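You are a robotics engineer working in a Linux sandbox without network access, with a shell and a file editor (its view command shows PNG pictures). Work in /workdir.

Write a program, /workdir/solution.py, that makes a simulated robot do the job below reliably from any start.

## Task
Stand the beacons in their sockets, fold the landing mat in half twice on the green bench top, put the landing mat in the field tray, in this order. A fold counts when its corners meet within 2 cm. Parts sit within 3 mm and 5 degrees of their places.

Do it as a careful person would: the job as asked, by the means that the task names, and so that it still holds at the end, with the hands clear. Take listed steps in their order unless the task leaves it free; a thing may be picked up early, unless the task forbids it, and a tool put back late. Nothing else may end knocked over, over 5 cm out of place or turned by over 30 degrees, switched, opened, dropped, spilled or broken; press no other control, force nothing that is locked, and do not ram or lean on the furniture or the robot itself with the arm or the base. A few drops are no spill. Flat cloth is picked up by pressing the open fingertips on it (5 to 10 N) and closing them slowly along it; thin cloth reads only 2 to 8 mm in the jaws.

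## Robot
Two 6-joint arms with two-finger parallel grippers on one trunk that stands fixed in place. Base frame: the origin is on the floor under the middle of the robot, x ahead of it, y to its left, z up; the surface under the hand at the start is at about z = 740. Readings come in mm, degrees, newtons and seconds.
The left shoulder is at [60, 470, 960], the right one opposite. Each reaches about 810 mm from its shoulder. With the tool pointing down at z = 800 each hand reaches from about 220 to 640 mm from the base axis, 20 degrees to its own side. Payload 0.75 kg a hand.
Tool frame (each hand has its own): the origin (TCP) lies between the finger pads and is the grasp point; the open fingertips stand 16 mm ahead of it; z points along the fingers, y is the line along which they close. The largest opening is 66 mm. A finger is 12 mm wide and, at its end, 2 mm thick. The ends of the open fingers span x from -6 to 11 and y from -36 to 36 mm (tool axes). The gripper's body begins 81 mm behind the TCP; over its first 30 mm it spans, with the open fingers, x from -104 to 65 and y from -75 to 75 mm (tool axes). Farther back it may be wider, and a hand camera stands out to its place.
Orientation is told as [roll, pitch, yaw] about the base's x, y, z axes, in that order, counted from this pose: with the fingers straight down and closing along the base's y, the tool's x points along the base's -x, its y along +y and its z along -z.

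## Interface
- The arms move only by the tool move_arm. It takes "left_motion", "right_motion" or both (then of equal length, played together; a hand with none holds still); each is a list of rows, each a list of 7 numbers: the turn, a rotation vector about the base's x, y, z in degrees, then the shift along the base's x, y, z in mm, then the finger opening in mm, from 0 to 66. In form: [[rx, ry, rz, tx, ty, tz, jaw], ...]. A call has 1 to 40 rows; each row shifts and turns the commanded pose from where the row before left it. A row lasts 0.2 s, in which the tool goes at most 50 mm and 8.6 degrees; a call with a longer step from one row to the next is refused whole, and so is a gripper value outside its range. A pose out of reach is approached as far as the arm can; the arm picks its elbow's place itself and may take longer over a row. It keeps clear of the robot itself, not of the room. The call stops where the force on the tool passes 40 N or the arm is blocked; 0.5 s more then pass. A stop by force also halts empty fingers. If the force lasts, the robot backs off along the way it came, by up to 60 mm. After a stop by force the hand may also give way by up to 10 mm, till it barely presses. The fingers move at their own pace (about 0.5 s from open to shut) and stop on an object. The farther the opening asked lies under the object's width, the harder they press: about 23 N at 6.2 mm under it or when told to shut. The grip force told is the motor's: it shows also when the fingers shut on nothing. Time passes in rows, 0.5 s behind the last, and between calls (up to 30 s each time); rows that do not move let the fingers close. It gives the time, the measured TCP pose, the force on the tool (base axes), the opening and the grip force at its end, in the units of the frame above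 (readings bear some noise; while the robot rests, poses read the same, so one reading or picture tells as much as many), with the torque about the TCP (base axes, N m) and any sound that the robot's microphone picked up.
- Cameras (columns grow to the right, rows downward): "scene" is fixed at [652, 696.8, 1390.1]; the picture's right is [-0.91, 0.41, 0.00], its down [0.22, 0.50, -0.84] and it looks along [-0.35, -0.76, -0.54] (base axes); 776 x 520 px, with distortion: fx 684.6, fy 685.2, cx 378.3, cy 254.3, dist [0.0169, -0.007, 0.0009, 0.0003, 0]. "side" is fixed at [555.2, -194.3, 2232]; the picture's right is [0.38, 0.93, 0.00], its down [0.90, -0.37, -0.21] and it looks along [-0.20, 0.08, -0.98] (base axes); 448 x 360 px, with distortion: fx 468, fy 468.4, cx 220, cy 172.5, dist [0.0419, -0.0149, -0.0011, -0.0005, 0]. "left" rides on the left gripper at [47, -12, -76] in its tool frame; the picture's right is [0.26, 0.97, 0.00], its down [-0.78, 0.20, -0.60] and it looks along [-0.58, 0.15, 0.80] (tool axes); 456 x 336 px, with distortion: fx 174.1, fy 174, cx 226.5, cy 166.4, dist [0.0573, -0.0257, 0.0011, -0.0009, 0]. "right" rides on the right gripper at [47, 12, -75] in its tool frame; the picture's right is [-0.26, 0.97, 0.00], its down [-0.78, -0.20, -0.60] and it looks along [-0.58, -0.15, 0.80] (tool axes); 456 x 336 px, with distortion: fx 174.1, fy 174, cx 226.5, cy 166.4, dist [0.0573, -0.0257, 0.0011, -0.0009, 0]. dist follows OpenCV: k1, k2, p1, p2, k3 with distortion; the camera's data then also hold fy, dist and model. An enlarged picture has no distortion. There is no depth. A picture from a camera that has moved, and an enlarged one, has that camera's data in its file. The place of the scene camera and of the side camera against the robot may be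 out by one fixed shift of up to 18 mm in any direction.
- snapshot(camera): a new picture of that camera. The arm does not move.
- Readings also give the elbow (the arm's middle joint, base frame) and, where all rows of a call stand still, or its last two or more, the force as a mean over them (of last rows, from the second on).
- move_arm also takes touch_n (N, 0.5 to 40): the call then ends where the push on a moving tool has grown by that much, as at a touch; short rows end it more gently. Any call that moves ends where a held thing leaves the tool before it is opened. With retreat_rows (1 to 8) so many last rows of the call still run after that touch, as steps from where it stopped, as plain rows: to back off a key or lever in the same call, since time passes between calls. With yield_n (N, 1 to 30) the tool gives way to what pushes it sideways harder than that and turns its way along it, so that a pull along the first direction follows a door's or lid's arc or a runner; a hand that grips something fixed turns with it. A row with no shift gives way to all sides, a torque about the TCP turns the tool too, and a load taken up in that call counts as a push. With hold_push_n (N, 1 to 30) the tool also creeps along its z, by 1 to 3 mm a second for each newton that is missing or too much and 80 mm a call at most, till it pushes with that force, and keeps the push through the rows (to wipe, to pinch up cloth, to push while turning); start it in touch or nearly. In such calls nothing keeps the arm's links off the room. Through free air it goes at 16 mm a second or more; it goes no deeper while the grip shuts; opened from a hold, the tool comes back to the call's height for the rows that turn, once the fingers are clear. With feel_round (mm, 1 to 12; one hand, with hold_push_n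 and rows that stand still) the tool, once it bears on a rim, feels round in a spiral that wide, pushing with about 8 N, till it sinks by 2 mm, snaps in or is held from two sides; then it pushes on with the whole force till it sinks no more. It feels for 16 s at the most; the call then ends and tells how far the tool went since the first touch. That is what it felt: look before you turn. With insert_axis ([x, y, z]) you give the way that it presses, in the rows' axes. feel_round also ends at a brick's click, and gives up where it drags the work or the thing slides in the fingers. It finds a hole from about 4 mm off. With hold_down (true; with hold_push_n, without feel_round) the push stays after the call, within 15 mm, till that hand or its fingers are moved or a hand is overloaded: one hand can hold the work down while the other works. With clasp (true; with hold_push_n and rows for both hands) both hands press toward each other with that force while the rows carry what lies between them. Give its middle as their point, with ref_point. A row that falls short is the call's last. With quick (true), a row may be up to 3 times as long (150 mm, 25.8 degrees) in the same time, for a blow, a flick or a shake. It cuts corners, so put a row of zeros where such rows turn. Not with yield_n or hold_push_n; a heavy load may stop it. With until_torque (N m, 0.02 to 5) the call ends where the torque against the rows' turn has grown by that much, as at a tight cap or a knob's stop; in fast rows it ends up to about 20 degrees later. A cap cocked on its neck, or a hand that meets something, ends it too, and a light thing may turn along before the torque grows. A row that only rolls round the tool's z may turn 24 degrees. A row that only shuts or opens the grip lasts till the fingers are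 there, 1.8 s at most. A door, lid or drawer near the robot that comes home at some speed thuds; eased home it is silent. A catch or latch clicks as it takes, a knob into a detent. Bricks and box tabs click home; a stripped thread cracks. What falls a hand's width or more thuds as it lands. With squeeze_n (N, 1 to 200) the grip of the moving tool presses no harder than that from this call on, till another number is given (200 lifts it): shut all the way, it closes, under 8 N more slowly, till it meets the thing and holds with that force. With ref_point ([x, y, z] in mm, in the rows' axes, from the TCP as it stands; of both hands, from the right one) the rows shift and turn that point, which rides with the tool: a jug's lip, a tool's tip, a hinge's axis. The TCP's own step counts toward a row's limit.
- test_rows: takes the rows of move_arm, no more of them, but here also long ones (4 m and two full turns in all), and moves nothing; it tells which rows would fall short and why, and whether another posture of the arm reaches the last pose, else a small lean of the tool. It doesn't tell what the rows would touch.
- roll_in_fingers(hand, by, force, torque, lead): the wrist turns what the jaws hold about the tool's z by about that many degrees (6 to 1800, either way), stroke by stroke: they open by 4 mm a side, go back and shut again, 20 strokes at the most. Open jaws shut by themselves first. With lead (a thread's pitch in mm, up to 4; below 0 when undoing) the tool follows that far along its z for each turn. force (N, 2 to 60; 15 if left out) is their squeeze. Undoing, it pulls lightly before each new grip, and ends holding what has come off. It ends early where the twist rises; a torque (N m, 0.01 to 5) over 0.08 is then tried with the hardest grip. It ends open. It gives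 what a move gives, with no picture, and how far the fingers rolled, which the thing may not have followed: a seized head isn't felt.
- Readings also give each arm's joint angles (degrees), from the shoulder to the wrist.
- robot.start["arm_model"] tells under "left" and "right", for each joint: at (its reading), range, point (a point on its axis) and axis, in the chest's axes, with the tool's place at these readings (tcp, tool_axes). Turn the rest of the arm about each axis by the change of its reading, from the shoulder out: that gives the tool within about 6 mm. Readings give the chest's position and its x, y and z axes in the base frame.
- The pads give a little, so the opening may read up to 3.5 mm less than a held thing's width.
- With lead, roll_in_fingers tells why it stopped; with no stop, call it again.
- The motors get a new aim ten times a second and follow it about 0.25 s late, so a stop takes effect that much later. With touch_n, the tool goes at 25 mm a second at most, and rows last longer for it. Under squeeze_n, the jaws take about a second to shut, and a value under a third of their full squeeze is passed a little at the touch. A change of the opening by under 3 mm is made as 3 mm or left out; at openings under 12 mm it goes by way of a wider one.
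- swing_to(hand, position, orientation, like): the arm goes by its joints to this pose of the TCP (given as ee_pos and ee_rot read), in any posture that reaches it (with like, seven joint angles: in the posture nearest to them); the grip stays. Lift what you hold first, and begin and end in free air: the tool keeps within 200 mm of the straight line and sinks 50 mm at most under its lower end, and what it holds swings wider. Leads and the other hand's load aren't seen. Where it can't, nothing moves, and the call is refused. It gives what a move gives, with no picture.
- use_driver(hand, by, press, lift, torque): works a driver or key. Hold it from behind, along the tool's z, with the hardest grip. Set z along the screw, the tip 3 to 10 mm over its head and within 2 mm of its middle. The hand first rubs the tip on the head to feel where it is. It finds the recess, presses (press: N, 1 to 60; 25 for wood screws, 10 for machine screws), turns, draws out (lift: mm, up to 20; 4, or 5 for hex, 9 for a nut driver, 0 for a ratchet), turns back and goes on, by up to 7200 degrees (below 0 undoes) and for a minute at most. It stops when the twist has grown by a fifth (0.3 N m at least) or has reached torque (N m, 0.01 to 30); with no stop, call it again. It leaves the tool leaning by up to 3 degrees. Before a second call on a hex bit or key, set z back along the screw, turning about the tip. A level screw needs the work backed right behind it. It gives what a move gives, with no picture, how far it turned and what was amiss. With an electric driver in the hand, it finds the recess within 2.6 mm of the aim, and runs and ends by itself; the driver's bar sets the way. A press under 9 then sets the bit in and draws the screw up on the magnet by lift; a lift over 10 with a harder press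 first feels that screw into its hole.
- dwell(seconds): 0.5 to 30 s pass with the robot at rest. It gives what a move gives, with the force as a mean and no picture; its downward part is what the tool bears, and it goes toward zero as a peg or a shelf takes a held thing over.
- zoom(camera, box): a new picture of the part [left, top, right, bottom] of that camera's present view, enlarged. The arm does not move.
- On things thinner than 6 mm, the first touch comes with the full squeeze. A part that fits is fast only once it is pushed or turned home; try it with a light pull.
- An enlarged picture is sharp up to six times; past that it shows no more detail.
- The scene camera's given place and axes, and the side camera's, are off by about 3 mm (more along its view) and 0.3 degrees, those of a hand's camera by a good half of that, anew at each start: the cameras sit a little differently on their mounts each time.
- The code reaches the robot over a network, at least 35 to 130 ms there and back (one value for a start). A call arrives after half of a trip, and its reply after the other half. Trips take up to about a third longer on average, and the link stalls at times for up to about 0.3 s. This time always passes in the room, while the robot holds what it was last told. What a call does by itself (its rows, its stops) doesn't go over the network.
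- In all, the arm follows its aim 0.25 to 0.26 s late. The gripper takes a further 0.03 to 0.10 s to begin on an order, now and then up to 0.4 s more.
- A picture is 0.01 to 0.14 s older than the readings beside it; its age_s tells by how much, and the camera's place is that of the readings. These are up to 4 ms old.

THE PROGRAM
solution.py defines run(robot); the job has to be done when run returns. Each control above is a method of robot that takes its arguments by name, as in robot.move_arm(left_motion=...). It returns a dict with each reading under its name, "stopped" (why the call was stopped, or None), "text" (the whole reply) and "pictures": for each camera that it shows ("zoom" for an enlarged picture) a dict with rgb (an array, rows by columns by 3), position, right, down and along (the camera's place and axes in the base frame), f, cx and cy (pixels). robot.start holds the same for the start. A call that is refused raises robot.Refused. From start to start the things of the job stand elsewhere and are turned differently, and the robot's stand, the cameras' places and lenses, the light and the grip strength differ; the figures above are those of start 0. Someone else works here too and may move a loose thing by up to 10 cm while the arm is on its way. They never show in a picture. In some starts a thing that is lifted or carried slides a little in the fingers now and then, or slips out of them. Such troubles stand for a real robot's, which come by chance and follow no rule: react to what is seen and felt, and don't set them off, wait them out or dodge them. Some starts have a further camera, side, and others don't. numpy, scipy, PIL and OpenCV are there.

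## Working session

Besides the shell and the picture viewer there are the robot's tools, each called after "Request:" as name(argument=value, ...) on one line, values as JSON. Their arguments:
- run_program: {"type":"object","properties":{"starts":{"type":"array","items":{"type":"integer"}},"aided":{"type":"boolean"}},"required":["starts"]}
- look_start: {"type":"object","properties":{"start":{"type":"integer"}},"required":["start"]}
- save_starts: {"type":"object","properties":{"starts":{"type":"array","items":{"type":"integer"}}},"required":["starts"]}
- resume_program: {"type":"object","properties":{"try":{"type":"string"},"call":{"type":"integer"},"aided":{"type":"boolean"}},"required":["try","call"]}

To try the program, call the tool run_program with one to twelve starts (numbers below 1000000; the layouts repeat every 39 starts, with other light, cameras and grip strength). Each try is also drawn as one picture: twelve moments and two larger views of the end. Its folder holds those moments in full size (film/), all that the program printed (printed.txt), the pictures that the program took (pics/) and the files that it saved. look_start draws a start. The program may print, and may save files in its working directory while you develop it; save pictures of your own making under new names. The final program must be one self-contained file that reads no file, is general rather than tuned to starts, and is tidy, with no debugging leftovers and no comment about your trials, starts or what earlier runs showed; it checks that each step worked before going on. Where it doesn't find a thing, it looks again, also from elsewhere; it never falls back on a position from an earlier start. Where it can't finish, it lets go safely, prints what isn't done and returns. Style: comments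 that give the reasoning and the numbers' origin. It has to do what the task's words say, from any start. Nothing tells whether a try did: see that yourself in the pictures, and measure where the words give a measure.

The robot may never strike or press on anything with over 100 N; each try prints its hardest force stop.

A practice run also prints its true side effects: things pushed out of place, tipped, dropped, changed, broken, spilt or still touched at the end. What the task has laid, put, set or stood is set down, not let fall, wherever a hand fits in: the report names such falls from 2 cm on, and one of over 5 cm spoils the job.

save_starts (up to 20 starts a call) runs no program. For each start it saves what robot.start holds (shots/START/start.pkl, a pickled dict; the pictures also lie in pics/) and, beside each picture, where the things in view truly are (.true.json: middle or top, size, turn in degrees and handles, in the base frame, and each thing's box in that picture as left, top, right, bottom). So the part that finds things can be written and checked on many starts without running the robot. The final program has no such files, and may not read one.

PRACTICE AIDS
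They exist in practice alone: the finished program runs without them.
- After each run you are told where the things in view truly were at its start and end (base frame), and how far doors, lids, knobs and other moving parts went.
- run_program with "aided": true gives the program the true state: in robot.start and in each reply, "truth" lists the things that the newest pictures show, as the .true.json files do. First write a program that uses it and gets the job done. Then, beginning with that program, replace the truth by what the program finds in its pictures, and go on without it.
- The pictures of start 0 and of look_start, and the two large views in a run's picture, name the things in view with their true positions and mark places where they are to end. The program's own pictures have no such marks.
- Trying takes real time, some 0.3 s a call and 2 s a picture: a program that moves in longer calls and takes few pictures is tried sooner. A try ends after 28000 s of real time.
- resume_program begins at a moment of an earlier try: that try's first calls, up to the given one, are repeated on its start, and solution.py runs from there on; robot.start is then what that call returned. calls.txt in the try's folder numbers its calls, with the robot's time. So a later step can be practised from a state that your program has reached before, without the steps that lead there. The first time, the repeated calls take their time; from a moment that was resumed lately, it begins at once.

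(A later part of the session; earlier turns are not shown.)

View /workdir/view/b.png

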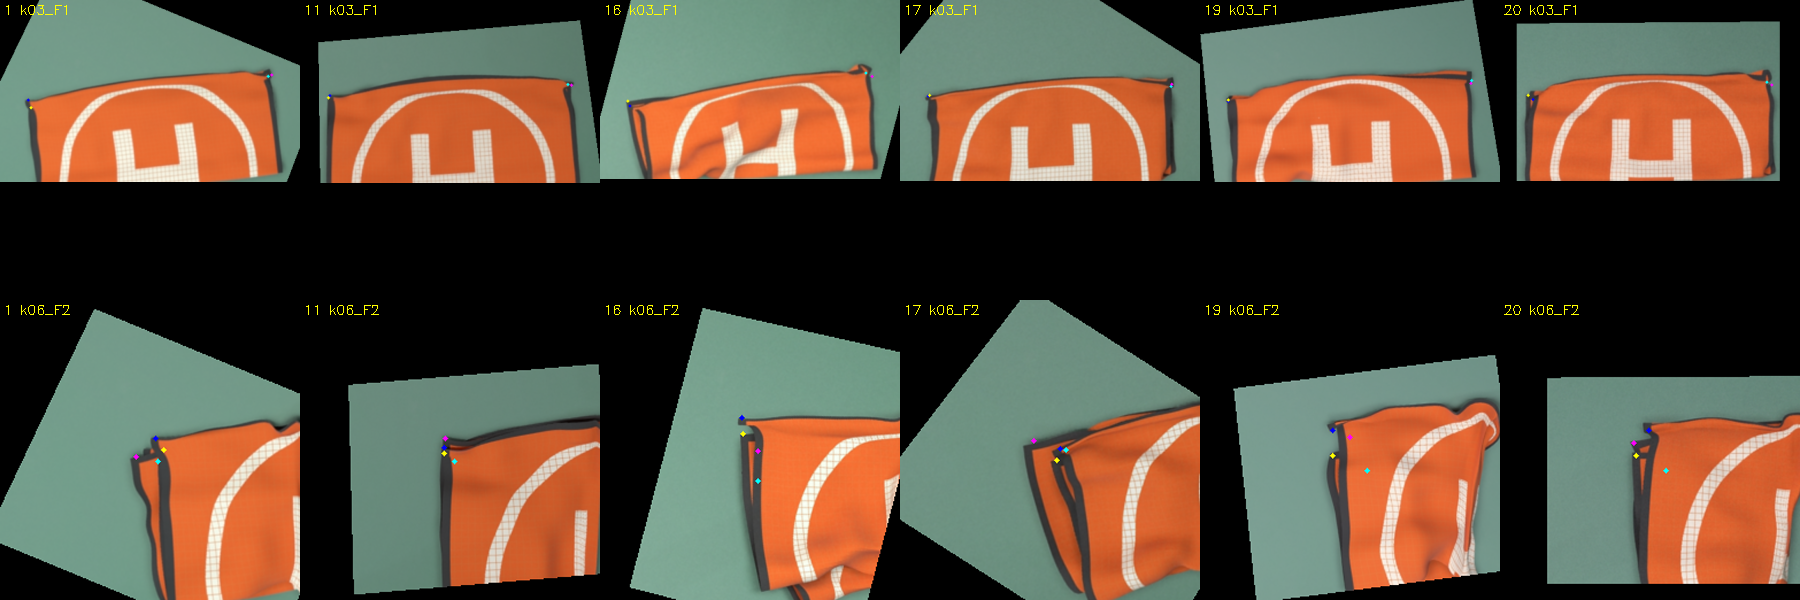

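View /workdir/view/a.png

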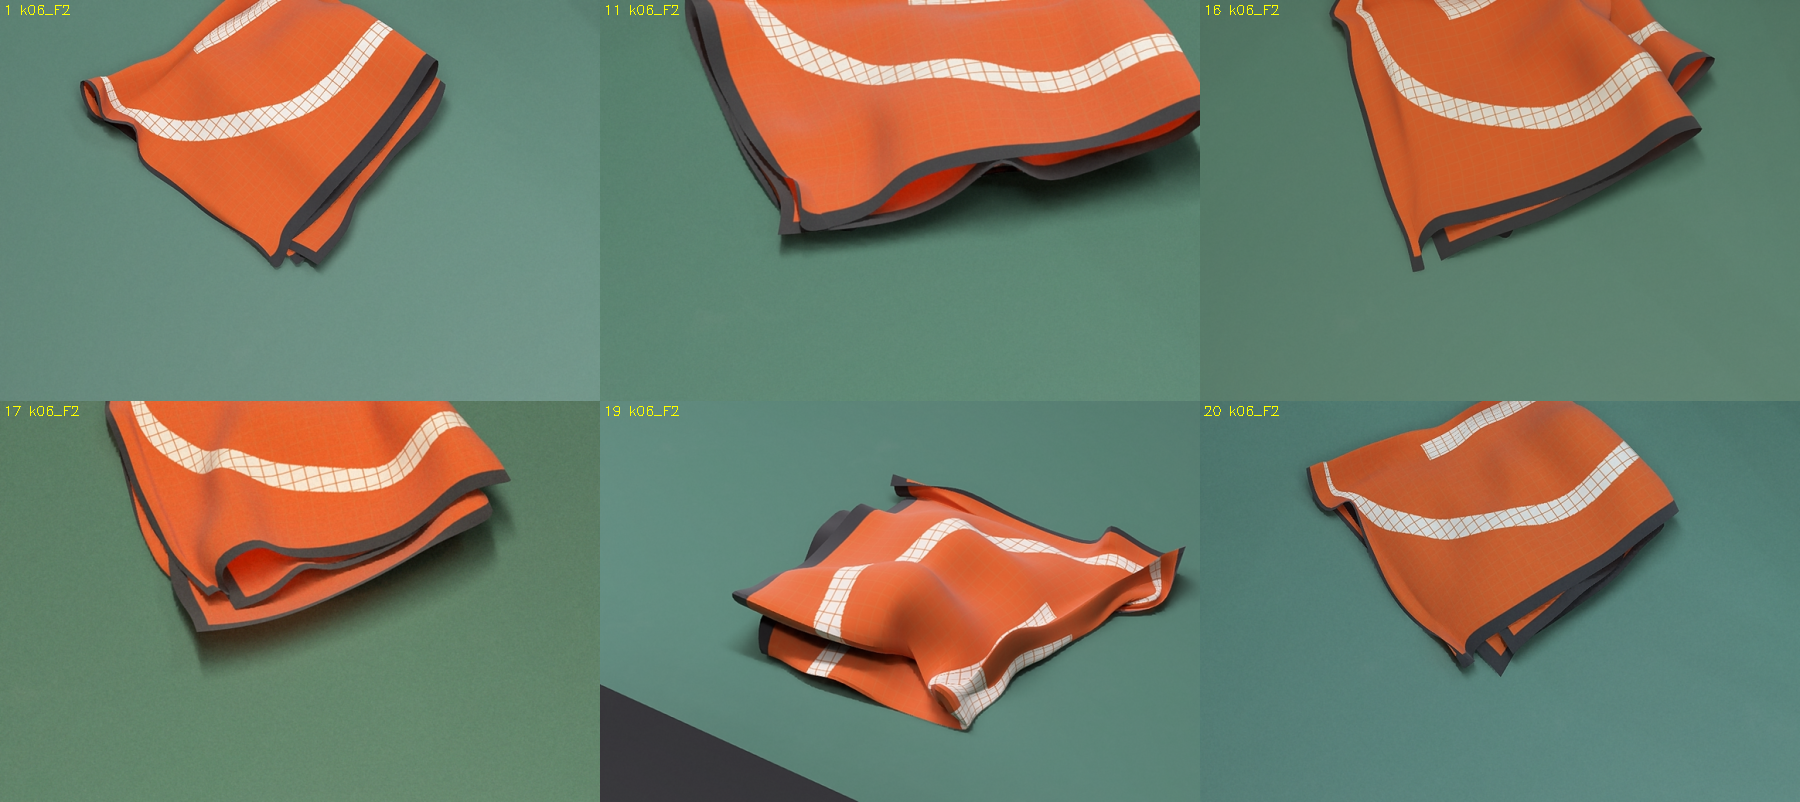

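```bash
cd /workdir && sed -n '1,60p' dev/e21.py; for d in runs/028_start* runs/029_start*; do if grep -q "SHUT" $d/log.txt; then echo "== $d"; grep -E "^(F2=|Q[0-9]*=|G[0-9]*=|S[0-9]*=|SQ|IN=|T[0-9]=)|  (DOWN|SHUT) " $d/log.txt | cut -c1-170 | tail -n 14; fi; done | head -190
```

```text
STARTS = [1, 17, 3, 6, 7, 20, 11, 14, 16, 19, 24, 33]
def run(robot):
    try: job(robot)
    except Trouble as t: say('GAVE UP', t); print('GAVE UP', t)
def job(robot):
    n = STARTS.index(which(robot)); DEV['quiet'] = True
    DEV['lay'] = 'AB'[n % 2]; fore = n // 2 % 2
    DEV['wipe'], DEV['beyond'] = (-36, dict(left=-12, right=-6)) if fore else (36, dict(left=-1, right=10))
    DEV['shift'] = 3; DEV['midjaws'] = (60.0, 52.0, 60.0)[n // 4]; DEV['far'] = (38, 38, 30)[n // 4]; DEV['sjaws'] = 32.0
    say('VAR', DEV['lay'], 'fore' if fore else 'back', DEV['midjaws'], DEV['far'])
    rig = Rig(robot); room = Room(rig); room.survey(); set_frame(room, room.look_at_mat())
    Beacons(rig, room).run(); say('BEACONS done', rig.readings['clock'])
    f = Folding(rig, room)
    f.fold_once()
    strip = f.look((200, -300), (600, 200)); t = own(); dev_state(rig, 'F1', (270, -250), (490, 130))
    say('FOLD1 err', rnd(t[0] - t[3]), rnd(t[1] - t[2]), 'open', opened())
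    f.fold_again(strip)
    def look(tag, low=(200, -260), high=(560, 160)):
        packet = f.look(low, high); c = own()[:, :2].mean(0); dev_state(rig, tag, c - 75, c + 75); report(tag + '='); return packet
    packet = look('F2')
    if spread(own()) > 80: raise Trouble('fold 2')
    b = way(90 if DEV['lay'] == 'A' else 0); a = -left_of(b)
    for k in range(4):
        t = own()[:, :2]
        if spread(own()) <= 16: break
        G = (np.min(t @ a) + 4) * a + (np.min(t @ b) + 4) * b; i = int(np.argmax(norm(t - G)))
        u = unit(G - t[i]); say('S', i, rnd(t[i]), rnd(u, 2), rnd(norm(G - t[i])))
        f.squeeze(t[i] - 3 * unit(a + b), u, norm(G - t[i]) + 3); packet = look('S%d' % k)
    f.stow(packet, b); c = room.tray.middle; look('IN', c - 140, c + 140)
== runs/028_start1
  DOWN [[1, 316, 10], [3, -33, 0], [9, -30, 0], [4, 319, 0]] tips [417, -221, 0] spread 352
  SHUT 1.8 [[16, 287, 11], [-1, -5, 0], [6, -4, 0], [14, 294, 0]] tips [417, -220, 0] spread 299
F2= [[37, 9, 3], [43, 16, 5], [-107, -38, 19], [26, 12, 0]] at [411, 0] spread 160 flat 159 open 0.17
== runs/028_start11
  DOWN [[14, 314, 0], [8, -29, 2], [13, -35, 0], [-1, 311, 0]] tips [429, -204, 0] spread 349
  SHUT 1.9 [[24, 285, 1], [1, -10, 7], [8, -2, 0], [6, 283, 0]] tips [431, -203, 0] spread 296
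F2= [[5, -17, 2], [-1, 17, 5], [5, 29, 0], [-8, -29, 0]] at [434, 48] spread 60 flat 60 open 0.17
  DOWN [[7, -23, 0], [3, 11, 1], [8, 24, 0], [-6, -35, 0]] tips [433, 52, 0] spread 61
  SHUT 11 [[11, -3, 0], [-2, -3, 1], [5, 8, 0], [-2, -16, 0]] tips [433, 49, 0] spread 25
S0= [[5, 2, 2], [-3, 2, 7], [5, 11, 1], [-6, -14, 0]] at [431, 55] spread 27 flat 27 open 0.15
  DOWN [[10, 13, 0], [1, 14, 1], [10, 22, 0], [-2, -1, 0]] tips [429, 40, 0] spread 26
  SHUT 11 [[7, 0, 0], [-3, 1, 1], [3, 4, 0], [-1, 2, 0]] tips [429, 38, 0] spread 10
S1= [[3, -4, 4], [-2, 0, 9], [4, 7, 1], [-6, -3, 0]] at [431, 49] spread 14 flat 14 open 0.13
IN= [[-1, -24, 7], [1, 35, 22], [9, 16, 18], [-10, -28, 4]] at [505, -459] spread 66 flat 64 open 0.17
== runs/028_start14
  DOWN [[20, 308, 14], [-4, -35, 1], [17, -40, 0], [27, 307, 0]] tips [385, -220, 0] spread 348
  SHUT 2.2 [[34, 276, 14], [-6, -2, 0], [16, 1, 0], [38, 273, 0]] tips [386, -216, 0] spread 282
F2= [[2, -27, 13], [-15, 25, 4], [13, 32, 0], [0, -30, 0]] at [413, 18] spread 62 flat 62 open 0.16
  DOWN [[-5, -33, 6], [-18, 17, 3], [6, 24, 0], [-10, -34, 0]] tips [422, 21, 0] spread 60
  SHUT 12 [[-8, -34, 10], [-23, 3, 4], [4, 8, 0], [-11, -36, 0]] tips [424, 23, 0] spread 47
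S0= [[3, -21, 10], [-15, 20, 3], [12, 24, 0], [-1, -24, 0]] at [413, 11] spread 50 flat 50 open 0.16
  DOWN [[-2, -21, 0], [-21, 22, 3], [7, 26, 0], [-8, -22, 0]] tips [419, 8, 0] spread 50
  SHUT 13 [[2, -5, 0], [-20, 17, 8], [0, 7, 0], [-4, -6, 0]] tips [419, 5, 0] spread 32
S1= [[6, -8, 5], [-16, 17, 6], [8, 5, 0], [2, -13, 0]] at [414, 13] spread 36 flat 35 open 0.16
IN= [[12, -17, 5], [-28, 41, 19], [13, 6, 17], [4, -30, 4]] at [473, -473] spread 78 flat 77 open 0.18
== runs/028_start16
  DOWN [[-3, 320, 13], [10, -14, 27], [20, -28, 0], [-8, 324, 0]] tips [410, -221, 0] spread 353
  SHUT 2.1 [[18, 284, 11], [9, -3, 28], [13, 0, 0], [9, 288, 0]] tips [411, -215, 1] spread 292
F2= [[8, -34, 11], [-5, 20, 21], [-3, 39, 0], [0, -25, 0]] at [419, 23] spread 75 flat 74 open 0.17
  DOWN [[8, -45, 11], [-4, 7, 6], [-2, 35, 0], [0, -36, 0]] tips [419, 33, 0] spread 82
  SHUT 12 [[7, -47, 11], [-3, -6, 0], [-1, 28, 0], [-2, -38, 0]] tips [420, 32, 0] spread 76
S0= [[6, -32, 11], [-3, 14, 1], [-1, 42, 0], [-3, -23, 0]] at [421, 18] spread 75 flat 74 open 0.17
  DOWN [[5, -47, 11], [-1, 0, 5], [0, 27, 0], [-4, -37, 0]] tips [422, 31, 0] spread 74
  SHUT 12 [[2, -53, 11], [2, -6, 9], [2, 10, 0], [-6, -43, 0]] tips [423, 33, 0] spread 64
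S1= [[2, -31, 11], [2, 18, 9], [1, 35, 0], [-5, -23, 0]] at [422, 12] spread 67 flat 66 open 0.17
IN= [[5, 2, 4], [13, 17, 19], [7, 11, 5], [-24, -29, 4]] at [475, -404] spread 61 flat 59 open 0.13
== runs/028_start17
  DOWN [[6, 308, 7], [13, -43, 1], [13, -43, 0], [15, 313, 0]] tips [402, -199, 0] spread 356
  SHUT 3.3 [[19, 278, 11], [10, -35, 5], [10, -17, 0], [25, 281, 0]] tips [403, -196, 0] spread 316
F2= [[44, 10, 13], [21, 10, 6], [-83, -35, 19], [18, 14, 0]] at [410, 32] spread 135 flat 135 open 0.17
== runs/028_start19
  DOWN [[37, 321, 7], [10, -25, 2], [11, -31, 0], [23, 320, 0]] tips [406, -220, 0] spread 353
  SHUT 1.8 [[43, 290, 7], [1, -7, 6], [9, -7, 0], [28, 290, 0]] tips [407, -218, 0] spread 301
F2= [[53, -12, 4], [33, 31, 7], [-116, -11, 15], [31, -9, 0]] at [407, 50] spread 169 flat 169 open 0.19
== runs/028_start20
  DOWN [[17, 316, 5], [-4, -20, 13], [6, -29, 0], [17, 317, 0]] tips [397, -213, 0] spread 346
  SHUT 1.9 [[34, 277, 4], [-3, -3, 22], [5, -2, 2], [31, 278, 0]] tips [398, -209, 0] spread 283
F2= [[2, -22, 5], [-5, 18, 14], [2, 35, 1], [0, -30, 0]] at [415, 61] spread 65 flat 65 open 0.18
  DOWN [[1, -33, 5], [-5, 14, 12], [2, 30, 1], [-3, -39, 0]] tips [419, 67, 0] spread 69
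  SHUT 13 [[-1, -21, 4], [-6, -1, 12], [2, 15, 1], [-2, -29, 0]] tips [419, 67, 0] spread 44
S0= [[2, -13, 4], [-7, 8, 11], [2, 27, 1], [2, -21, 0]] at [415, 60] spread 48 flat 48 open 0.16
  DOWN [[0, -12, 2], [-7, 11, 12], [1, 27, 1], [0, -21, 0]] tips [419, 59, 0] spread 48
  SHUT 11 [[3, -2, 3], [-2, 1, 13], [2, 6, 0], [-1, -7, 0]] tips [419, 59, 0] spread 15
S1= [[5, -6, 2], [-5, 6, 11], [1, 11, 1], [-1, -11, 0]] at [416, 64] spread 22 flat 22 open 0.14
IN= [[-45, 21, 6], [-4, 35, 16], [24, 20, 9], [26, -75, 4]] at [453, -438] spread 119 flat 119 open 0.15
== runs/028_start24
  DOWN [[31, 313, 5], [7, -41, 8], [3, -41, 0], [18, 315, 0]] tips [397, -208, 0] spread 356
  SHUT 2.1 [[39, 280, 4], [4, -16, 1], [0, -6, 0], [25, 281, 0]] tips [399, -204, 0] spread 298
F2= [[9, -35, 6], [-2, 27, 2], [0, 39, 10], [-8, -31, 0]] at [422, 60] spread 76 flat 76 open 0.17
  DOWN [[6, -45, 5], [-2, 17, 0], [-1, 33, 3], [-12, -43, 0]] tips [426, 71, 0] spread 78
  SHUT 11 [[5, -49, 5], [0, 1, 0], [1, 16, 3], [-13, -46, 0]] tips [428, 73, 1] spread 65
S0= [[8, -29, 5], [0, 22, 2], [1, 36, 3], [-10, -29, 0]] at [424, 58] spread 67 flat 67 open 0.17
  DOWN [[10, -39, 5], [6, 13, 0], [5, 29, 1], [-8, -39, 0]] tips [424, 67, 0] spread 69
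  SHUT 11 [[8, -41, 6], [3, -1, 0], [2, 14, 1], [-11, -41, 0]] tips [426, 70, 0] spread 57
S1= [[9, -24, 5], [1, 19, 1], [0, 33, 2], [-9, -27, 0]] at [424, 55] spread 61 flat 61 open 0.17
IN= [[2, -13, 7], [6, 13, 6], [1, 24, 6], [-9, -25, 4]] at [491, -456] spread 50 flat 50 open 0.14
== runs/028_start3
  DOWN [[18, 316, 10], [0, -26, 8], [-5, -26, 0], [11, 325, 1]] tips [432, -223, 0] spread 351
  SHUT 1.8 [[28, 282, 9], [-4, 3, 7], [-8, 3, 2], [21, 285, 0]] tips [434, -216, 0] spread 284
F2= [[8, -15, 1], [-4, 14, 14], [-3, 15, 6], [0, -15, 0]] at [451, 42] spread 34 flat 32 open 0.17
  DOWN [[2, -3, 1], [0, 6, 13], [-4, 28, 1], [-4, -4, 0]] tips [456, 30, 0] spread 32
  SHUT 11 [[1, -1, 1], [2, 2, 9], [1, 12, 1], [-6, -3, 0]] tips [457, 29, 0] spread 17
S0= [[0, -1, 1], [2, -5, 13], [4, 10, 1], [-5, -5, 0]] at [449, 39] spread 19 flat 18 open 0.15
  DOWN [[12, 9, 2], [11, 6, 9], [15, 21, 1], [6, 6, 0]] tips [441, 26, 0] spread 18
  SHUT 24 [[14, 1, 0], [7, -2, 5], [9, 9, 1], [5, 6, 0]] tips [440, 23, 0] spread 12
S1= [[4, -5, 1], [-1, -6, 6], [1, 10, 1], [-5, 0, 0]] at [448, 37] spread 17 flat 16 open 0.15
IN= [[7, -14, 6], [8, 37, 18], [-2, 23, 10], [-14, -46, 4]] at [498, -464] spread 86 flat 85 open 0.17
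== runs/028_start33
  DOWN [[18, 320, 9], [3, -26, 12], [5, -28, 0], [9, 324, 0]] tips [414, -226, 0] spread 352
  SHUT 1.9 [[30, 281, 9], [-4, -2, 16], [0, -1, 1], [21, 283, 0]] tips [416, -220, 1] spread 287
F2= [[12, -33, 9], [-6, 30, 31], [-4, 41, 19], [-1, -37, 0]] at [435, 53] spread 80 flat 78 open 0.18
== runs/028_start6
  DOWN [[7, 313, 10], [5, -33, 1], [11, -28, 0], [20, 318, 2]] tips [362, -222, 0] spread 352
  SHUT 2.2 [[16, 285, 11], [4, -5, 1], [9, -3, 0], [27, 288, 1]] tips [363, -220, 0] spread 294
F2= [[7, 23, 2], [9, 9, 5], [-36, -53, 12], [21, 21, 0]] at [372, 24] spread 94 flat 94 open 0.15
== runs/028_start7
  DOWN [[16, 312, 6], [9, -39, 4], [9, -42, 0], [23, 302, 0]] tips [396, -210, 0] spread 354
  SHUT 1.9 [[31, 279, 6], [8, -16, 1], [5, -6, 0], [35, 268, 0]] tips [397, -207, 0] spread 296
F2= [[36, 33, 0], [32, 9, 1], [-95, -61, 25], [28, 18, 0]] at [402, 13] spread 163 flat 161 open 0.16
== runs/029_start11
F2= [[17, -6, 3], [5, -22, 0], [-21, 25, 0], [-1, 3, 0]] at [416, 14] spread 55 flat 55 open 0.2
  DOWN left [0.09, -1.0] 59 [[37, 0, 6], [23, -14, 0], [-2, 32, 0], [17, 11, 4]] tips [399, 5, 0] spread 52
  SHUT 12 [[30, 25, 10], [22, 8, 0], [7, 36, 10], [13, 14, 15]] tips [397, 1, 0] spread 33
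S0= [[15, 2, 6], [6, -15, 0], [-15, 15, 2], [-6, -2, 11]] at [405, 35] spread 38 flat 38 open 0.19
  DOWN left [-0.88, -0.47] 46 [[23, 12, 0], [16, -7, 0], [-4, 26, 0], [1, 9, 3]] tips [399, 21, 0] spread 39
  SHUT 13 [[5, 2, 0], [11, -10, 0], [9, 25, 0], [0, 9, 1]] tips [395, 19, 0] spread 35
S1= [[1, 1, 0], [6, -17, 0], [-2, 16, 0], [-5, 1, 2]] at [400, 37] spread 34 flat 34 open 0.18
  DOWN left [0.03, -1.0] 46 [[7, 7, 3], [12, -8, 0], [7, 20, 0], [-1, 8, 3]] tips [396, 26, 0] spread 28
  SHUT 13 [[6, 1, 2], [10, 4, 0], [8, 7, 0], [-2, 1, 3]] tips [395, 23, 0] spread 13
S2= [[-1, -1, 3], [5, -2, 0], [3, 2, 0], [-8, 0, 3]] at [396, 38] spread 13 flat 13 open 0.16
IN= [[-1, -14, 14], [6, 9, 4], [-2, 9, 4], [-3, -4, 6]] at [423, -394] spread 26 flat 24 open 0.16
== runs/029_start16
F2= [[35, 15, 0], [-9, -26, 0], [1, 21, 0], [-27, -9, 1]] at [369, -6] spread 67 flat 67 open 0.18
  DOWN left [-0.84, -0.54] 62 [[35, 17, 0], [-17, -21, 0], [-6, 24, 1], [-38, 2, 1]] tips [378, -12, 0] spread 75
  SHUT 12 [[9, 14, 2], [2, -9, 0], [4, 21, 0], [-14, 20, 1]] tips [373, -16, 0] spread 33
S0= [[17, 10, 0], [0, -23, 0], [2, 9, 0], [-19, 5, 1]] at [371, 8] spread 36 flat 36 open 0.17
  DOWN left [-0.75, -0.66] 58 [[23, 24, 0], [5, -6, 0], [8, 24, 2], [-13, 19, 1]] tips [367, -8, 0] spread 36
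  SHUT 11 [[5, 16, 1], [9, -4, 0], [-5, 18, 9], [-7, 22, 2]] tips [364, -11, 0] spread 31
S1= [[19, 14, 0], [3, -23, 0], [-9, 4, 10], [-14, 4, 1]] at [371, 15] spread 40 flat 40 open 0.16
  DOWN left [-0.66, -0.75] 59 [[23, 25, 0], [5, -10, 0], [-4, 16, 10], [-12, 15, 3]] tips [370, 3, 0] spread 39
  SHUT 10 [[3, 14, 0], [10, -7, 0], [-6, 14, 16], [-8, 17, 10]] tips [366, -1, 0] spread 32
S2= [[14, 16, 0], [6, -23, 0], [-9, 2, 17], [-10, 5, 12]] at [367, 26] spread 40 flat 40 open 0.15
  DOWN left [-0.5, -0.87] 55 [[19, 23, 0], [7, -8, 0], [-7, 16, 16], [-9, 18, 10]] tips [367, 12, 0] spread 33
  SHUT 11 [[7, 27, 2], [11, -3, 0], [-9, 8, 19], [-13, 12, 13]] tips [365, 7, 0] spread 31
S3= [[8, 12, 0], [9, -16, 0], [-7, 2, 18], [-10, 3, 12]] at [364, 31] spread 29 flat 27 open 0.13
IN= [[16, 12, 4], [15, -2, 4], [-13, 0, 13], [-18, -11, 10]] at [399, -400] spread 41 flat 40 open 0.12
== runs/029_start17
F2= [[-6, -15, 11], [-5, 15, 6], [13, -8, 5], [-1, 9, 13]] at [420, -86] spread 30 flat 30 open 0.18
  DOWN right [0.15, 0.99] 46 [[-3, -23, 9], [-2, 3, 1], [17, -20, 0], [1, 1, 5]] tips [417, -75, 0] spread 30
  SHUT 17 [[-9, -20, 3], [-6, -8, 1], [12, -14, 0], [-3, -8, 15]] tips [419, -70, 1] spread 22
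S0= [[-6, -12, 8], [-5, 11, 1], [14, -11, 0], [-3, 12, 10]] at [417, -92] spread 30 flat 28 open 0.18
  DOWN right [-0.66, 0.75] 46 [[-2, -21, 5], [-2, 3, 0], [18, -23, 0], [2, 2, 1]] tips [415, -83, 0] spread 33
  SHUT 18 [[6, -32, 4], [4, -5, 0], [9, -9, 0], [9, -6, 1]] tips [412, -79, 0] spread 27
S1= [[-3, -17, 3], [-2, 8, 1], [3, 1, 4], [1, 9, 8]] at [414, -101] spread 26 flat 25 open 0.18
  DOWN right [0.19, 0.98] 46 [[-3, -23, 0], [-3, -2, 1], [3, -8, 7], [1, 0, 7]] tips [417, -90, 0] spread 24
  SHUT 20 [[-1, -8, 0], [-5, -7, 1], [2, -6, 8], [-2, -8, 10]] tips [418, -86, 0] spread 10
S2= [[0, -14, 1], [-2, 6, 2], [1, 5, 9], [1, 4, 10]] at [413, -105] spread 20 flat 19 open 0.17
  DOWN right [0.13, 0.99] 46 [[0, -27, 0], [-4, -9, 2], [0, -8, 9], [0, -8, 10]] tips [416, -91, 0] spread 21
  SHUT 26 [[1, -17, 0], [-6, -9, 2], [1, -14, 9], [-1, -14, 13]] tips [416, -89, 0] spread 13
S3= [[1, -15, 0], [-2, 9, 1], [2, 2, 9], [0, 3, 11]] at [412, -114] spread 24 flat 24 open 0.17
IN= [[21, -33, 8], [-19, 14, 6], [2, 12, 9], [-3, 8, 9]] at [468, -429] spread 62 flat 62 open 0.11
== runs/029_start19
F2= [[-5, -8, 7], [-1, 19, 5], [11, -12, 0], [-4, 1, 1]] at [403, -106] spread 33 flat 32 open 0.18
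  DOWN right [-0.42, 0.91] 46 [[-7, -22, 10], [-1, 6, 0], [13, -20, 0], [-4, -16, 1]] tips [403, -94, 0] spread 30
  SHUT 13 [[-2, -26, 21], [4, -5, 0], [5, -3, 1], [-9, -9, 1]] tips [401, -89, 0] spread 32
S0= [[-5, -18, 8], [6, 8, 1], [7, 8, 1], [-8, 3, 1]] at [397, -112] spread 30 flat 29 open 0.18
  DOWN right [0.04, 1.0] 46 [[4, -22, 9], [12, 2, 0], [15, 1, 0], [-2, -2, 2]] tips [391, -105, 0] spread 27
  SHUT 20 [[-8, 2, 17], [11, -7, 0], [14, -9, 0], [-3, -6, 3]] tips [391, -101, 0] spread 30
S1= [[-5, -13, 14], [7, 6, 1], [7, 3, 3], [-8, 5, 4]] at [392, -122] spread 25 flat 22 open 0.17
  DOWN right [0.07, 1.0] 46 [[3, -23, 0], [10, -8, 0], [10, -11, 1], [-4, -6, 2]] tips [389, -108, 0] spread 19
  SHUT 28 [[2, -15, 0], [10, -13, 0], [10, -15, 7], [-3, -12, 2]] tips [389, -105, 0] spread 14
S2= [[-4, -15, 2], [6, 6, 3], [7, 2, 5], [-9, 8, 5]] at [387, -132] spread 24 flat 24 open 0.17
  DOWN right [-0.05, 1.0] 46 [[3, -23, 12], [16, -2, 0], [16, -5, 3], [1, 3, 2]] tips [378, -124, 0] spread 28
  SHUT 24 [[-3, -5, 18], [17, -11, 1], [17, -16, 1], [1, -8, 2]] tips [379, -119, 0] spread 28
S3= [[-8, -16, 13], [8, 6, 3], [8, 1, 5], [-8, 10, 5]] at [384, -142] spread 28 flat 26 open 0.17
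IN= [[40, -30, 34], [-21, 16, 11], [-13, 25, 14], [-6, -11, 19]] at [475, -448] spread 79 flat 76 open 0.12
== runs/029_start3
F2= [[-13, -1, 16], [-9, -20, 0], [22, 13, 0], [-1, 8, 6]] at [429, -4] spread 45 flat 45 open 0.17
  DOWN left [-0.74, -0.67] 57 [[-13, 12, 8], [-10, -7, 0], [23, 24, 0], [1, 20, 1]] tips [431, -17, 0] spread 45
  SHUT 11 [[-13, 22, 8], [3, 3, 0], [2, 6, 1], [0, 14, 0]] tips [427, -22, 0] spread 26
S0= [[-6, 11, 14], [3, -10, 0], [1, -6, 1], [2, 5, 0]] at [426, 0] spread 26 flat 22 open 0.16
  DOWN right [0.24, -0.97] 46 [[-7, 17, 13], [1, -5, 0], [1, 2, 3], [-1, 10, 0]] tips [430, -3, 0] spread 27
  SHUT 26 [[-6, 18, 12], [-2, 3, 0], [-1, 5, 2], [-5, 7, 1]] tips [432, -7, 0] spread 20
S1= [[-4, 8, 7], [3, -3, 0], [2, -4, 3], [-1, -1, 2]] at [424, -2] spread 15 flat 13 open 0.15
IN= [[-4, 3, 11], [-8, 6, 4], [6, -7, 5], [5, -2, 5]] at [451, -424] spread 19 flat 18 open 0.14
== runs/029_start33
F2= [[0, -21, 0], [-38, -1, 0], [13, 5, 0], [26, 18, 16]] at [411, -66] spread 69 flat 67 open 0.19
  DOWN right [-1.0, -0.07] 62 [[11, -42, 0], [-34, -21, 0], [20, -11, 0], [33, 6, 0]] tips [406, -46, 0] spread 72
  SHUT 12 [[16, -26, 29], [-8, -20, 0], [8, -11, 0], [4, 5, 1]] tips [403, -44, 0] spread 44
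S0= [[19, -19, 12], [-19, -5, 0], [-4, 5, 0], [4, 19, 3]] at [410, -66] spread 42 flat 41 open 0.17
  DOWN right [-0.72, 0.7] 62 [[28, -21, 0], [-15, -12, 0], [1, -1, 0], [9, 14, 2]] tips [406, -59, 0] spread 44
  SHUT 12 [[8, 3, 1], [-8, -16, 0], [-2, -2, 1], [12, 2, 4]] tips [405, -57, 0] spread 27
S1= [[8, 6, 3], [-11, -13, 0], [-5, 1, 1], [8, 6, 4]] at [406, -68] spread 27 flat 27 open 0.15
  DOWN right [0.26, 0.97] 46 [[14, -3, 4], [-4, -24, 0], [2, -10, 1], [17, -5, 4]] tips [402, -52, 0] spread 29
  SHUT 27 [[7, -1, 13], [-2, -16, 0], [-2, -13, 1], [12, -11, 5]] tips [403, -50, 0] spread 22
S2= [[5, 8, 16], [-5, -3, 0], [-8, -3, 1], [8, -2, 3]] at [402, -66] spread 23 flat 17 open 0.15
  DOWN right [-0.89, 0.45] 46 [[23, -3, 11], [10, -13, 0], [8, -13, 1], [23, -11, 0]] tips [390, -53, 0] spread 21
  SHUT 29 [[14, 0, 10], [6, -10, 0], [4, -11, 1], [14, -5, 0]] tips [387, -51, 0] spread 17
S3= [[7, 5, 13], [-5, -3, 0], [-8, -1, 2], [7, -2, 0]] at [398, -65] spread 20 flat 16 open 0.15
IN= [[4, 6, 12], [-19, -17, 4], [7, -3, 4], [7, 14, 4]] at [432, -442] spread 40 flat 40 open 0.11
== runs/029_start6
F2= [[2, 10, 10], [-4, -11, 0], [-4, -19, 11], [5, 20, 11]] at [399, -110] spread 40 flat 40 open 0.18
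  DOWN right [0.11, 0.99] 50 [[5, 3, 2], [-1, -19, 0], [1, -27, 0], [9, 12, 0]] tips [398, -99, 0] spread 40
  SHUT 11 [[2, -4, 6], [-1, -5, 0], [3, -5, 0], [6, -4, 0]] tips [399, -97, 0] spread 7
S0= [[0, 3, 10], [-5, -8, 0], [0, -3, 2], [5, 9, 5]] at [398, -112] spread 20 flat 20 open 0.17
  DOWN right [0.29, 0.96] 46 [[1, -16, 8], [-5, -21, 0], [0, -22, 2], [6, -7, 0]] tips [399, -94, 0] spread 18
  SHUT 30 [[-2, -11, 7], [-7, -13, 0], [-4, -12, 2], [2, -10, 0]] tips [401, -91, 0] spread 9
S1= [[1, 3, 8], [-5, -7, 0], [0, -6, 0], [5, 11, 3]] at [396, -114] spread 21 flat 21 open 0.17
  DOWN right [0.27, 0.96] 46 [[1, -13, 6], [-5, -24, 0], [0, -22, 0], [5, -5, 0]] tips [397, -96, 0] spread 21
  SHUT 27 [[-1, -11, 7], [-6, -12, 0], [-1, -11, 1], [3, -9, 1]] tips [398, -93, 0] spread 10
S2= [[1, 3, 7], [-5, -9, 0], [-1, -5, 1], [5, 11, 2]] at [393, -119] spread 22 flat 21 open 0.17
  DOWN right [0.26, 0.97] 46 [[3, -11, 5], [-5, -24, 0], [1, -21, 2], [7, -4, 0]] tips [394, -102, 0] spread 23
  SHUT 27 [[-1, -10, 6], [-5, -13, 0], [-2, -11, 1], [2, -7, 1]] tips [395, -99, 0] spread 9
S3= [[2, 4, 5], [-6, -9, 0], [-1, -5, 1], [5, 11, 0]] at [391, -123] spread 22 flat 22 open 0.17
IN= [[8, 8, 13], [-14, -7, 7], [12, -14, 4], [-5, 12, 16]] at [465, -439] spread 33 flat 31 open 0.13
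== runs/029_start7
F2= [[12, -8, 12], [17, -38, 0], [3, 27, 13], [-31, 19, 9]] at [391, 10] spread 75 flat 74 open 0.21
  DOWN left [-0.44, -0.9] 62 [[28, -6, 8], [29, -35, 0], [18, 30, 0], [-17, 20, 6]] tips [381, 3, 0] spread 72
  SHUT 10 [[29, 17, 22], [36, -19, 0], [9, 11, 1], [-13, 7, 24]] tips [378, -3, 0] spread 60
```

```bash
cd /workdir && cat dev/e20.py | head -30; for d in runs/028_start*; do echo "== $d"; grep -E "^(VAR|FOLD1|BEFORE|WIPED|F2 \[)|  (DOWN|SHUT|EASED) " $d/log.txt | grep -v "DOWN.*spread [0-9][0-9]$" | grep -v "SHUT [0-9][0-9] " | cut -c1-170 | grep -v "far 3[0-9][0-9]" ; done
```

```text
STARTS = [1, 17, 3, 6, 7, 20, 11, 14, 16, 19, 24, 33]
def run(robot):
    try: job(robot)
    except Trouble as t: say('GAVE UP', t); print('GAVE UP', t)
def job(robot):
    n = STARTS.index(which(robot)); DEV['quiet'] = True
    DEV['beyond'] = dict(left=-5, right=9); DEV['sjaws'] = 36.0
    DEV['jaws2'], DEV['outside2'] = ((54.0, -8.0), (66.0, -8.0), (66.0, 3.0))[n % 3]; DEV['back2'] = n // 3 % 2 == 0
    DEV['flop2'] = 0; DEV['jig'] = (50, 65)[n // 6]
    say('VAR', DEV['jaws2'], DEV['outside2'], 'back' if DEV['back2'] else 'plain', DEV['jig'])
    rig = Rig(robot); room = Room(rig); room.survey(); set_frame(room, room.look_at_mat())
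    Beacons(rig, room).run(); say('BEACONS done', rig.readings['clock'])
    f = Folding(rig, room)
    f.fold_once()
    strip = f.look((180, -300), (560, 200)); t = own(); dev_state(rig, 'F1', (250, -250), (470, 130))
    say('FOLD1 err', rnd(t[0] - t[3]), rnd(t[1] - t[2]), 'open', opened())
    f.fold_again(strip)
    def look(tag, low=(190, -200), high=(540, 220)):
        packet = f.look(low, high); c = own()[:, :2].mean(0) - 40; dev_state(rig, tag, c - 100, c + 100); report(tag + '='); return packet
    packet = look('F2'); say('F2 rel tips', rnd(own() - [*DEV['tips']['right'][:2], 0]))
    if spread(own()) > 80: raise Trouble('fold 2')
    for k in range(2):
        t = own()[:, :2]
        if spread(own()) <= 18: break
        i, j = max(itertools.permutations(range(4), 2), key=lambda p: norm(t[p[0]] - t[p[1]]) + 0.01 * (t[p[0]] - t[p[1]]).sum())
        u = unit(t[j] - t[i]); say('S', i, j, rnd(t[i]), rnd(u, 2))
        f.squeeze('left', t[i] - 3 * way(45) - 3 * u, u, 1.3 * norm(t[i] - t[j])); packet = look('S%d' % k)
    f.stow(packet); c = room.tray.middle; look('IN', c - 140, c + 140)
    f.square_up(own()[:, :2].mean(0)); look('JIG', c - 140, c + 140); room.look_at_tray()
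== runs/028_start1
VAR 54.0 -8.0 back 50
FOLD1 err [-3, -4, 12] [-4, -3, 10] open 0.44
  DOWN [[1, 316, 10], [3, -33, 0], [9, -30, 0], [4, 319, 0]] tips [417, -221, 0] spread 352
  SHUT 1.8 [[16, 287, 11], [-1, -5, 0], [6, -4, 0], [14, 294, 0]] tips [417, -220, 0] spread 299
  EASED [[22, 286, 11], [-1, -8, 13], [5, -15, 0], [20, 293, 1]] tips [415, -222, 16] spread 308
BEFORE2 [[449, 39, 1], [450, 35, 8], [311, -37, 22], [439, 43, 0]] tips [[361, 209, 138], [448, 42, 9]] far 152 open 0.16
F2 [[449, 10, 3], [455, 17, 5], [305, -37, 19], [438, 13, 0]] tips [[238, 621, 301], [242, -617, 324]] far 143 open 0.17
== runs/028_start11
VAR 54.0 -8.0 back 65
FOLD1 err [14, 1, 0] [-8, 7, 10] open 0.45
  DOWN [[14, 314, 0], [8, -29, 2], [13, -35, 0], [-1, 311, 0]] tips [429, -204, 0] spread 349
  SHUT 1.9 [[24, 285, 1], [1, -10, 7], [8, -2, 0], [6, 283, 0]] tips [431, -203, 0] spread 296
  EASED [[26, 281, 0], [3, -10, 18], [8, -4, 16], [11, 278, 0]] tips [430, -203, 19] spread 293
BEFORE2 [[442, 35, 2], [430, 98, 7], [434, 115, 2], [429, 22, 0]] tips [[327, 267, 138], [432, 106, 5]] far 93 open 0.19
F2 [[439, 30, 2], [433, 65, 5], [439, 77, 0], [426, 18, 0]] tips [[240, 619, 296], [240, -616, 327]] far 60 open 0.17
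== runs/028_start14
VAR 66.0 -8.0 back 65
FOLD1 err [-6, 2, 14] [-20, 4, 5] open 0.44
  DOWN [[20, 308, 14], [-4, -35, 1], [17, -40, 0], [27, 307, 0]] tips [385, -220, 0] spread 348
  SHUT 2.2 [[34, 276, 14], [-6, -2, 0], [16, 1, 0], [38, 273, 0]] tips [386, -216, 0] spread 282
  EASED [[39, 271, 14], [-7, -4, 15], [16, -2, 13], [43, 268, 0]] tips [386, -219, 17] spread 279
BEFORE2 [[420, 10, 14], [396, 81, 5], [422, 87, 5], [419, 2, 0]] tips [[318, 244, 137], [403, 83, 11]] far 84 open 0.17
F2 [[416, -9, 13], [398, 42, 4], [426, 49, 0], [414, -12, 0]] tips [[239, 623, 300], [240, -611, 329]] far 62 open 0.16
== runs/028_start16
VAR 66.0 3.0 back 65
FOLD1 err [5, -4, 12] [-8, 14, 27] open 0.41
  DOWN [[-3, 320, 13], [10, -14, 27], [20, -28, 0], [-8, 324, 0]] tips [410, -221, 0] spread 353
  SHUT 2.1 [[18, 284, 11], [9, -3, 28], [13, 0, 0], [9, 288, 0]] tips [411, -215, 1] spread 292
  EASED [[25, 280, 11], [10, -4, 42], [13, 0, 14], [16, 284, 0]] tips [409, -219, 15] spread 291
BEFORE2 [[430, 2, 11], [406, 87, 32], [410, 102, 9], [422, 6, 0]] tips [[324, 260, 138], [397, 102, 12]] far 96 open 0.18
F2 [[427, -12, 11], [413, 43, 21], [415, 62, 0], [419, -3, 0]] tips [[241, 621, 298], [241, -612, 328]] far 64 open 0.17
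== runs/028_start17
VAR 66.0 -8.0 back 50
FOLD1 err [-7, -5, 11] [-1, 0, 1] open 0.42
  DOWN [[6, 308, 7], [13, -43, 1], [13, -43, 0], [15, 313, 0]] tips [402, -199, 0] spread 356
  SHUT 3.3 [[19, 278, 11], [10, -35, 5], [10, -17, 0], [25, 281, 0]] tips [403, -196, 0] spread 316
  EASED [[28, 275, 12], [12, -34, 16], [12, -26, 0], [32, 278, 0]] tips [400, -199, 16] spread 312
BEFORE2 [[444, 58, 19], [429, 76, 6], [330, 7, 16], [429, 57, 0]] tips [[332, 265, 138], [417, 107, 12]] far 112 open 0.18
F2 [[454, 43, 13], [431, 43, 6], [327, -2, 19], [428, 47, 0]] tips [[239, 621, 297], [240, -613, 326]] far 113 open 0.17
== runs/028_start19
VAR 54.0 -8.0 plain 65
FOLD1 err [16, -1, 7] [-2, 7, 2] open 0.46
  DOWN [[37, 321, 7], [10, -25, 2], [11, -31, 0], [23, 320, 0]] tips [406, -220, 0] spread 353
  SHUT 1.8 [[43, 290, 7], [1, -7, 6], [9, -7, 0], [28, 290, 0]] tips [407, -218, 0] spread 301
  EASED [[50, 287, 7], [0, -6, 20], [6, -13, 0], [34, 287, 0]] tips [404, -221, 15] spread 303
BEFORE2 [[460, 38, 4], [439, 86, 15], [291, 39, 16], [438, 41, 0]] tips [[348, 272, 137], [440, 98, 8]] far 147 open 0.19
F2 [[460, 38, 4], [440, 80, 7], [291, 39, 15], [438, 41, 0]] tips [[237, 622, 299], [236, -630, 293]] far 147 open 0.19
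== runs/028_start20
VAR 66.0 3.0 plain 50
FOLD1 err [1, -2, 5] [-9, 9, 14] open 0.43
  DOWN [[17, 316, 5], [-4, -20, 13], [6, -29, 0], [17, 317, 0]] tips [397, -213, 0] spread 346
  SHUT 1.9 [[34, 277, 4], [-3, -3, 22], [5, -2, 2], [31, 278, 0]] tips [398, -209, 0] spread 283
  EASED [[38, 273, 4], [-3, -2, 41], [5, -2, 20], [37, 272, 0]] tips [398, -211, 19] spread 281
BEFORE2 [[418, 42, 5], [408, 92, 26], [417, 102, 7], [417, 32, 0]] tips [[323, 264, 138], [412, 103, 11]] far 70 open 0.17
F2 [[418, 39, 5], [411, 79, 14], [418, 96, 1], [416, 31, 0]] tips [[241, 620, 300], [238, -616, 328]] far 65 open 0.18
== runs/028_start24
VAR 66.0 -8.0 plain 65
FOLD1 err [14, -2, 5] [3, 2, 10] open 0.42
  DOWN [[31, 313, 5], [7, -41, 8], [3, -41, 0], [18, 315, 0]] tips [397, -208, 0] spread 356
  SHUT 2.1 [[39, 280, 4], [4, -16, 1], [0, -6, 0], [25, 281, 0]] tips [399, -204, 0] spread 298
  EASED [[46, 275, 5], [6, -15, 10], [0, -5, 10], [32, 275, 0]] tips [397, -207, 16] spread 293
BEFORE2 [[431, 23, 5], [421, 90, 3], [422, 100, 12], [414, 28, 0]] tips [[332, 264, 138], [423, 102, 10]] far 73 open 0.17
F2 [[431, 24, 6], [420, 87, 2], [422, 99, 10], [414, 28, 0]] tips [[238, 621, 300], [242, -615, 331]] far 72 open 0.17
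== runs/028_start3
VAR 66.0 3.0 back 50
FOLD1 err [7, -8, 10] [6, 0, 9] open 0.47
  DOWN [[18, 316, 10], [0, -26, 8], [-5, -26, 0], [11, 325, 1]] tips [432, -223, 0] spread 351
  SHUT 1.8 [[28, 282, 9], [-4, 3, 7], [-8, 3, 2], [21, 285, 0]] tips [434, -216, 0] spread 284
  EASED [[33, 278, 8], [-4, 3, 23], [-8, 2, 18], [26, 282, 0]] tips [432, -219, 16] spread 282
BEFORE2 [[458, 35, 0], [447, 92, 24], [444, 95, 19], [451, 33, 0]] tips [[355, 258, 135], [449, 92, 14]] far 64 open 0.18
F2 [[459, 27, 1], [447, 56, 14], [448, 57, 6], [451, 27, 0]] tips [[242, 625, 299], [244, -612, 324]] far 30 open 0.17
== runs/028_start33
VAR 66.0 3.0 plain 65
FOLD1 err [9, -4, 9] [0, 2, 12] open 0.44
  DOWN [[18, 320, 9], [3, -26, 12], [5, -28, 0], [9, 324, 0]] tips [414, -226, 0] spread 352
  SHUT 1.9 [[30, 281, 9], [-4, -2, 16], [0, -1, 1], [21, 283, 0]] tips [416, -220, 1] spread 287
  EASED [[38, 275, 9], [-3, -2, 33], [1, -1, 18], [29, 278, 0]] tips [415, -223, 17] spread 284
BEFORE2 [[446, 20, 9], [423, 85, 24], [429, 92, 12], [434, 16, 0]] tips [[342, 259, 137], [431, 92, 13]] far 77 open 0.17
F2 [[447, 20, 9], [429, 83, 31], [431, 94, 19], [434, 16, 0]] tips [[238, 620, 301], [236, -629, 299]] far 80 open 0.18
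== runs/028_start6
VAR 54.0 -8.0 plain 50
FOLD1 err [-13, -6, 7] [-6, -5, 5] open 0.39
  DOWN [[7, 313, 10], [5, -33, 1], [11, -28, 0], [20, 318, 2]] tips [362, -222, 0] spread 352
  SHUT 2.2 [[16, 285, 11], [4, -5, 1], [9, -3, 0], [27, 288, 1]] tips [363, -220, 0] spread 294
  EASED [[21, 284, 10], [4, -5, 17], [9, -10, 0], [33, 288, 0]] tips [361, -223, 18] spread 299
BEFORE2 [[380, 46, 8], [383, 39, 10], [332, -31, 13], [392, 45, 0]] tips [[308, 206, 138], [379, 44, 13]] far 97 open 0.15
F2 [[379, 47, 2], [381, 33, 5], [336, -29, 12], [393, 45, 0]] tips [[238, 618, 304], [241, -612, 321]] far 94 open 0.15
== runs/028_start7
VAR 66.0 -8.0 plain 50
FOLD1 err [-6, 10, 6] [-1, 3, 7] open 0.41
  DOWN [[16, 312, 6], [9, -39, 4], [9, -42, 0], [23, 302, 0]] tips [396, -210, 0] spread 354
  SHUT 1.9 [[31, 279, 6], [8, -16, 1], [5, -6, 0], [35, 268, 0]] tips [397, -207, 0] spread 296
  EASED [[37, 278, 6], [9, -16, 15], [5, -15, 0], [40, 269, 0]] tips [395, -211, 17] spread 295
BEFORE2 [[438, 45, 6], [435, 30, 4], [307, -48, 25], [430, 31, 0]] tips [[360, 195, 137], [429, 43, 17]] far 147 open 0.16
F2 [[438, 46, 0], [434, 22, 1], [307, -48, 25], [430, 31, 0]] tips [[236, 622, 304], [242, -615, 325]] far 147 open 0.16
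```

```bash
cd /workdir && python3 dev/kv.py 4 450 0 $(for s in 11 14 16 20 24 3 33; do ls runs/028_start$s/k*_BEFORE.pkl | tail -1; done) $(for s in 11 17 19 20 3 33 6 7 24; do ls runs/030_start$s/k*_BEFORE.pkl | tail -1; done) && cp view/a.png view/b.png; python3 dev/kv.py 4 450 1 $(for s in 11 14 16 20 24 3 33; do ls runs/028_start$s/k*_F2.pkl | tail -1; done) $(for s in 11 17 19 20 3 33 6 7 24; do ls runs/030_start$s/k*_F2.pkl | tail -1; done)
```

```text
(no output)
```

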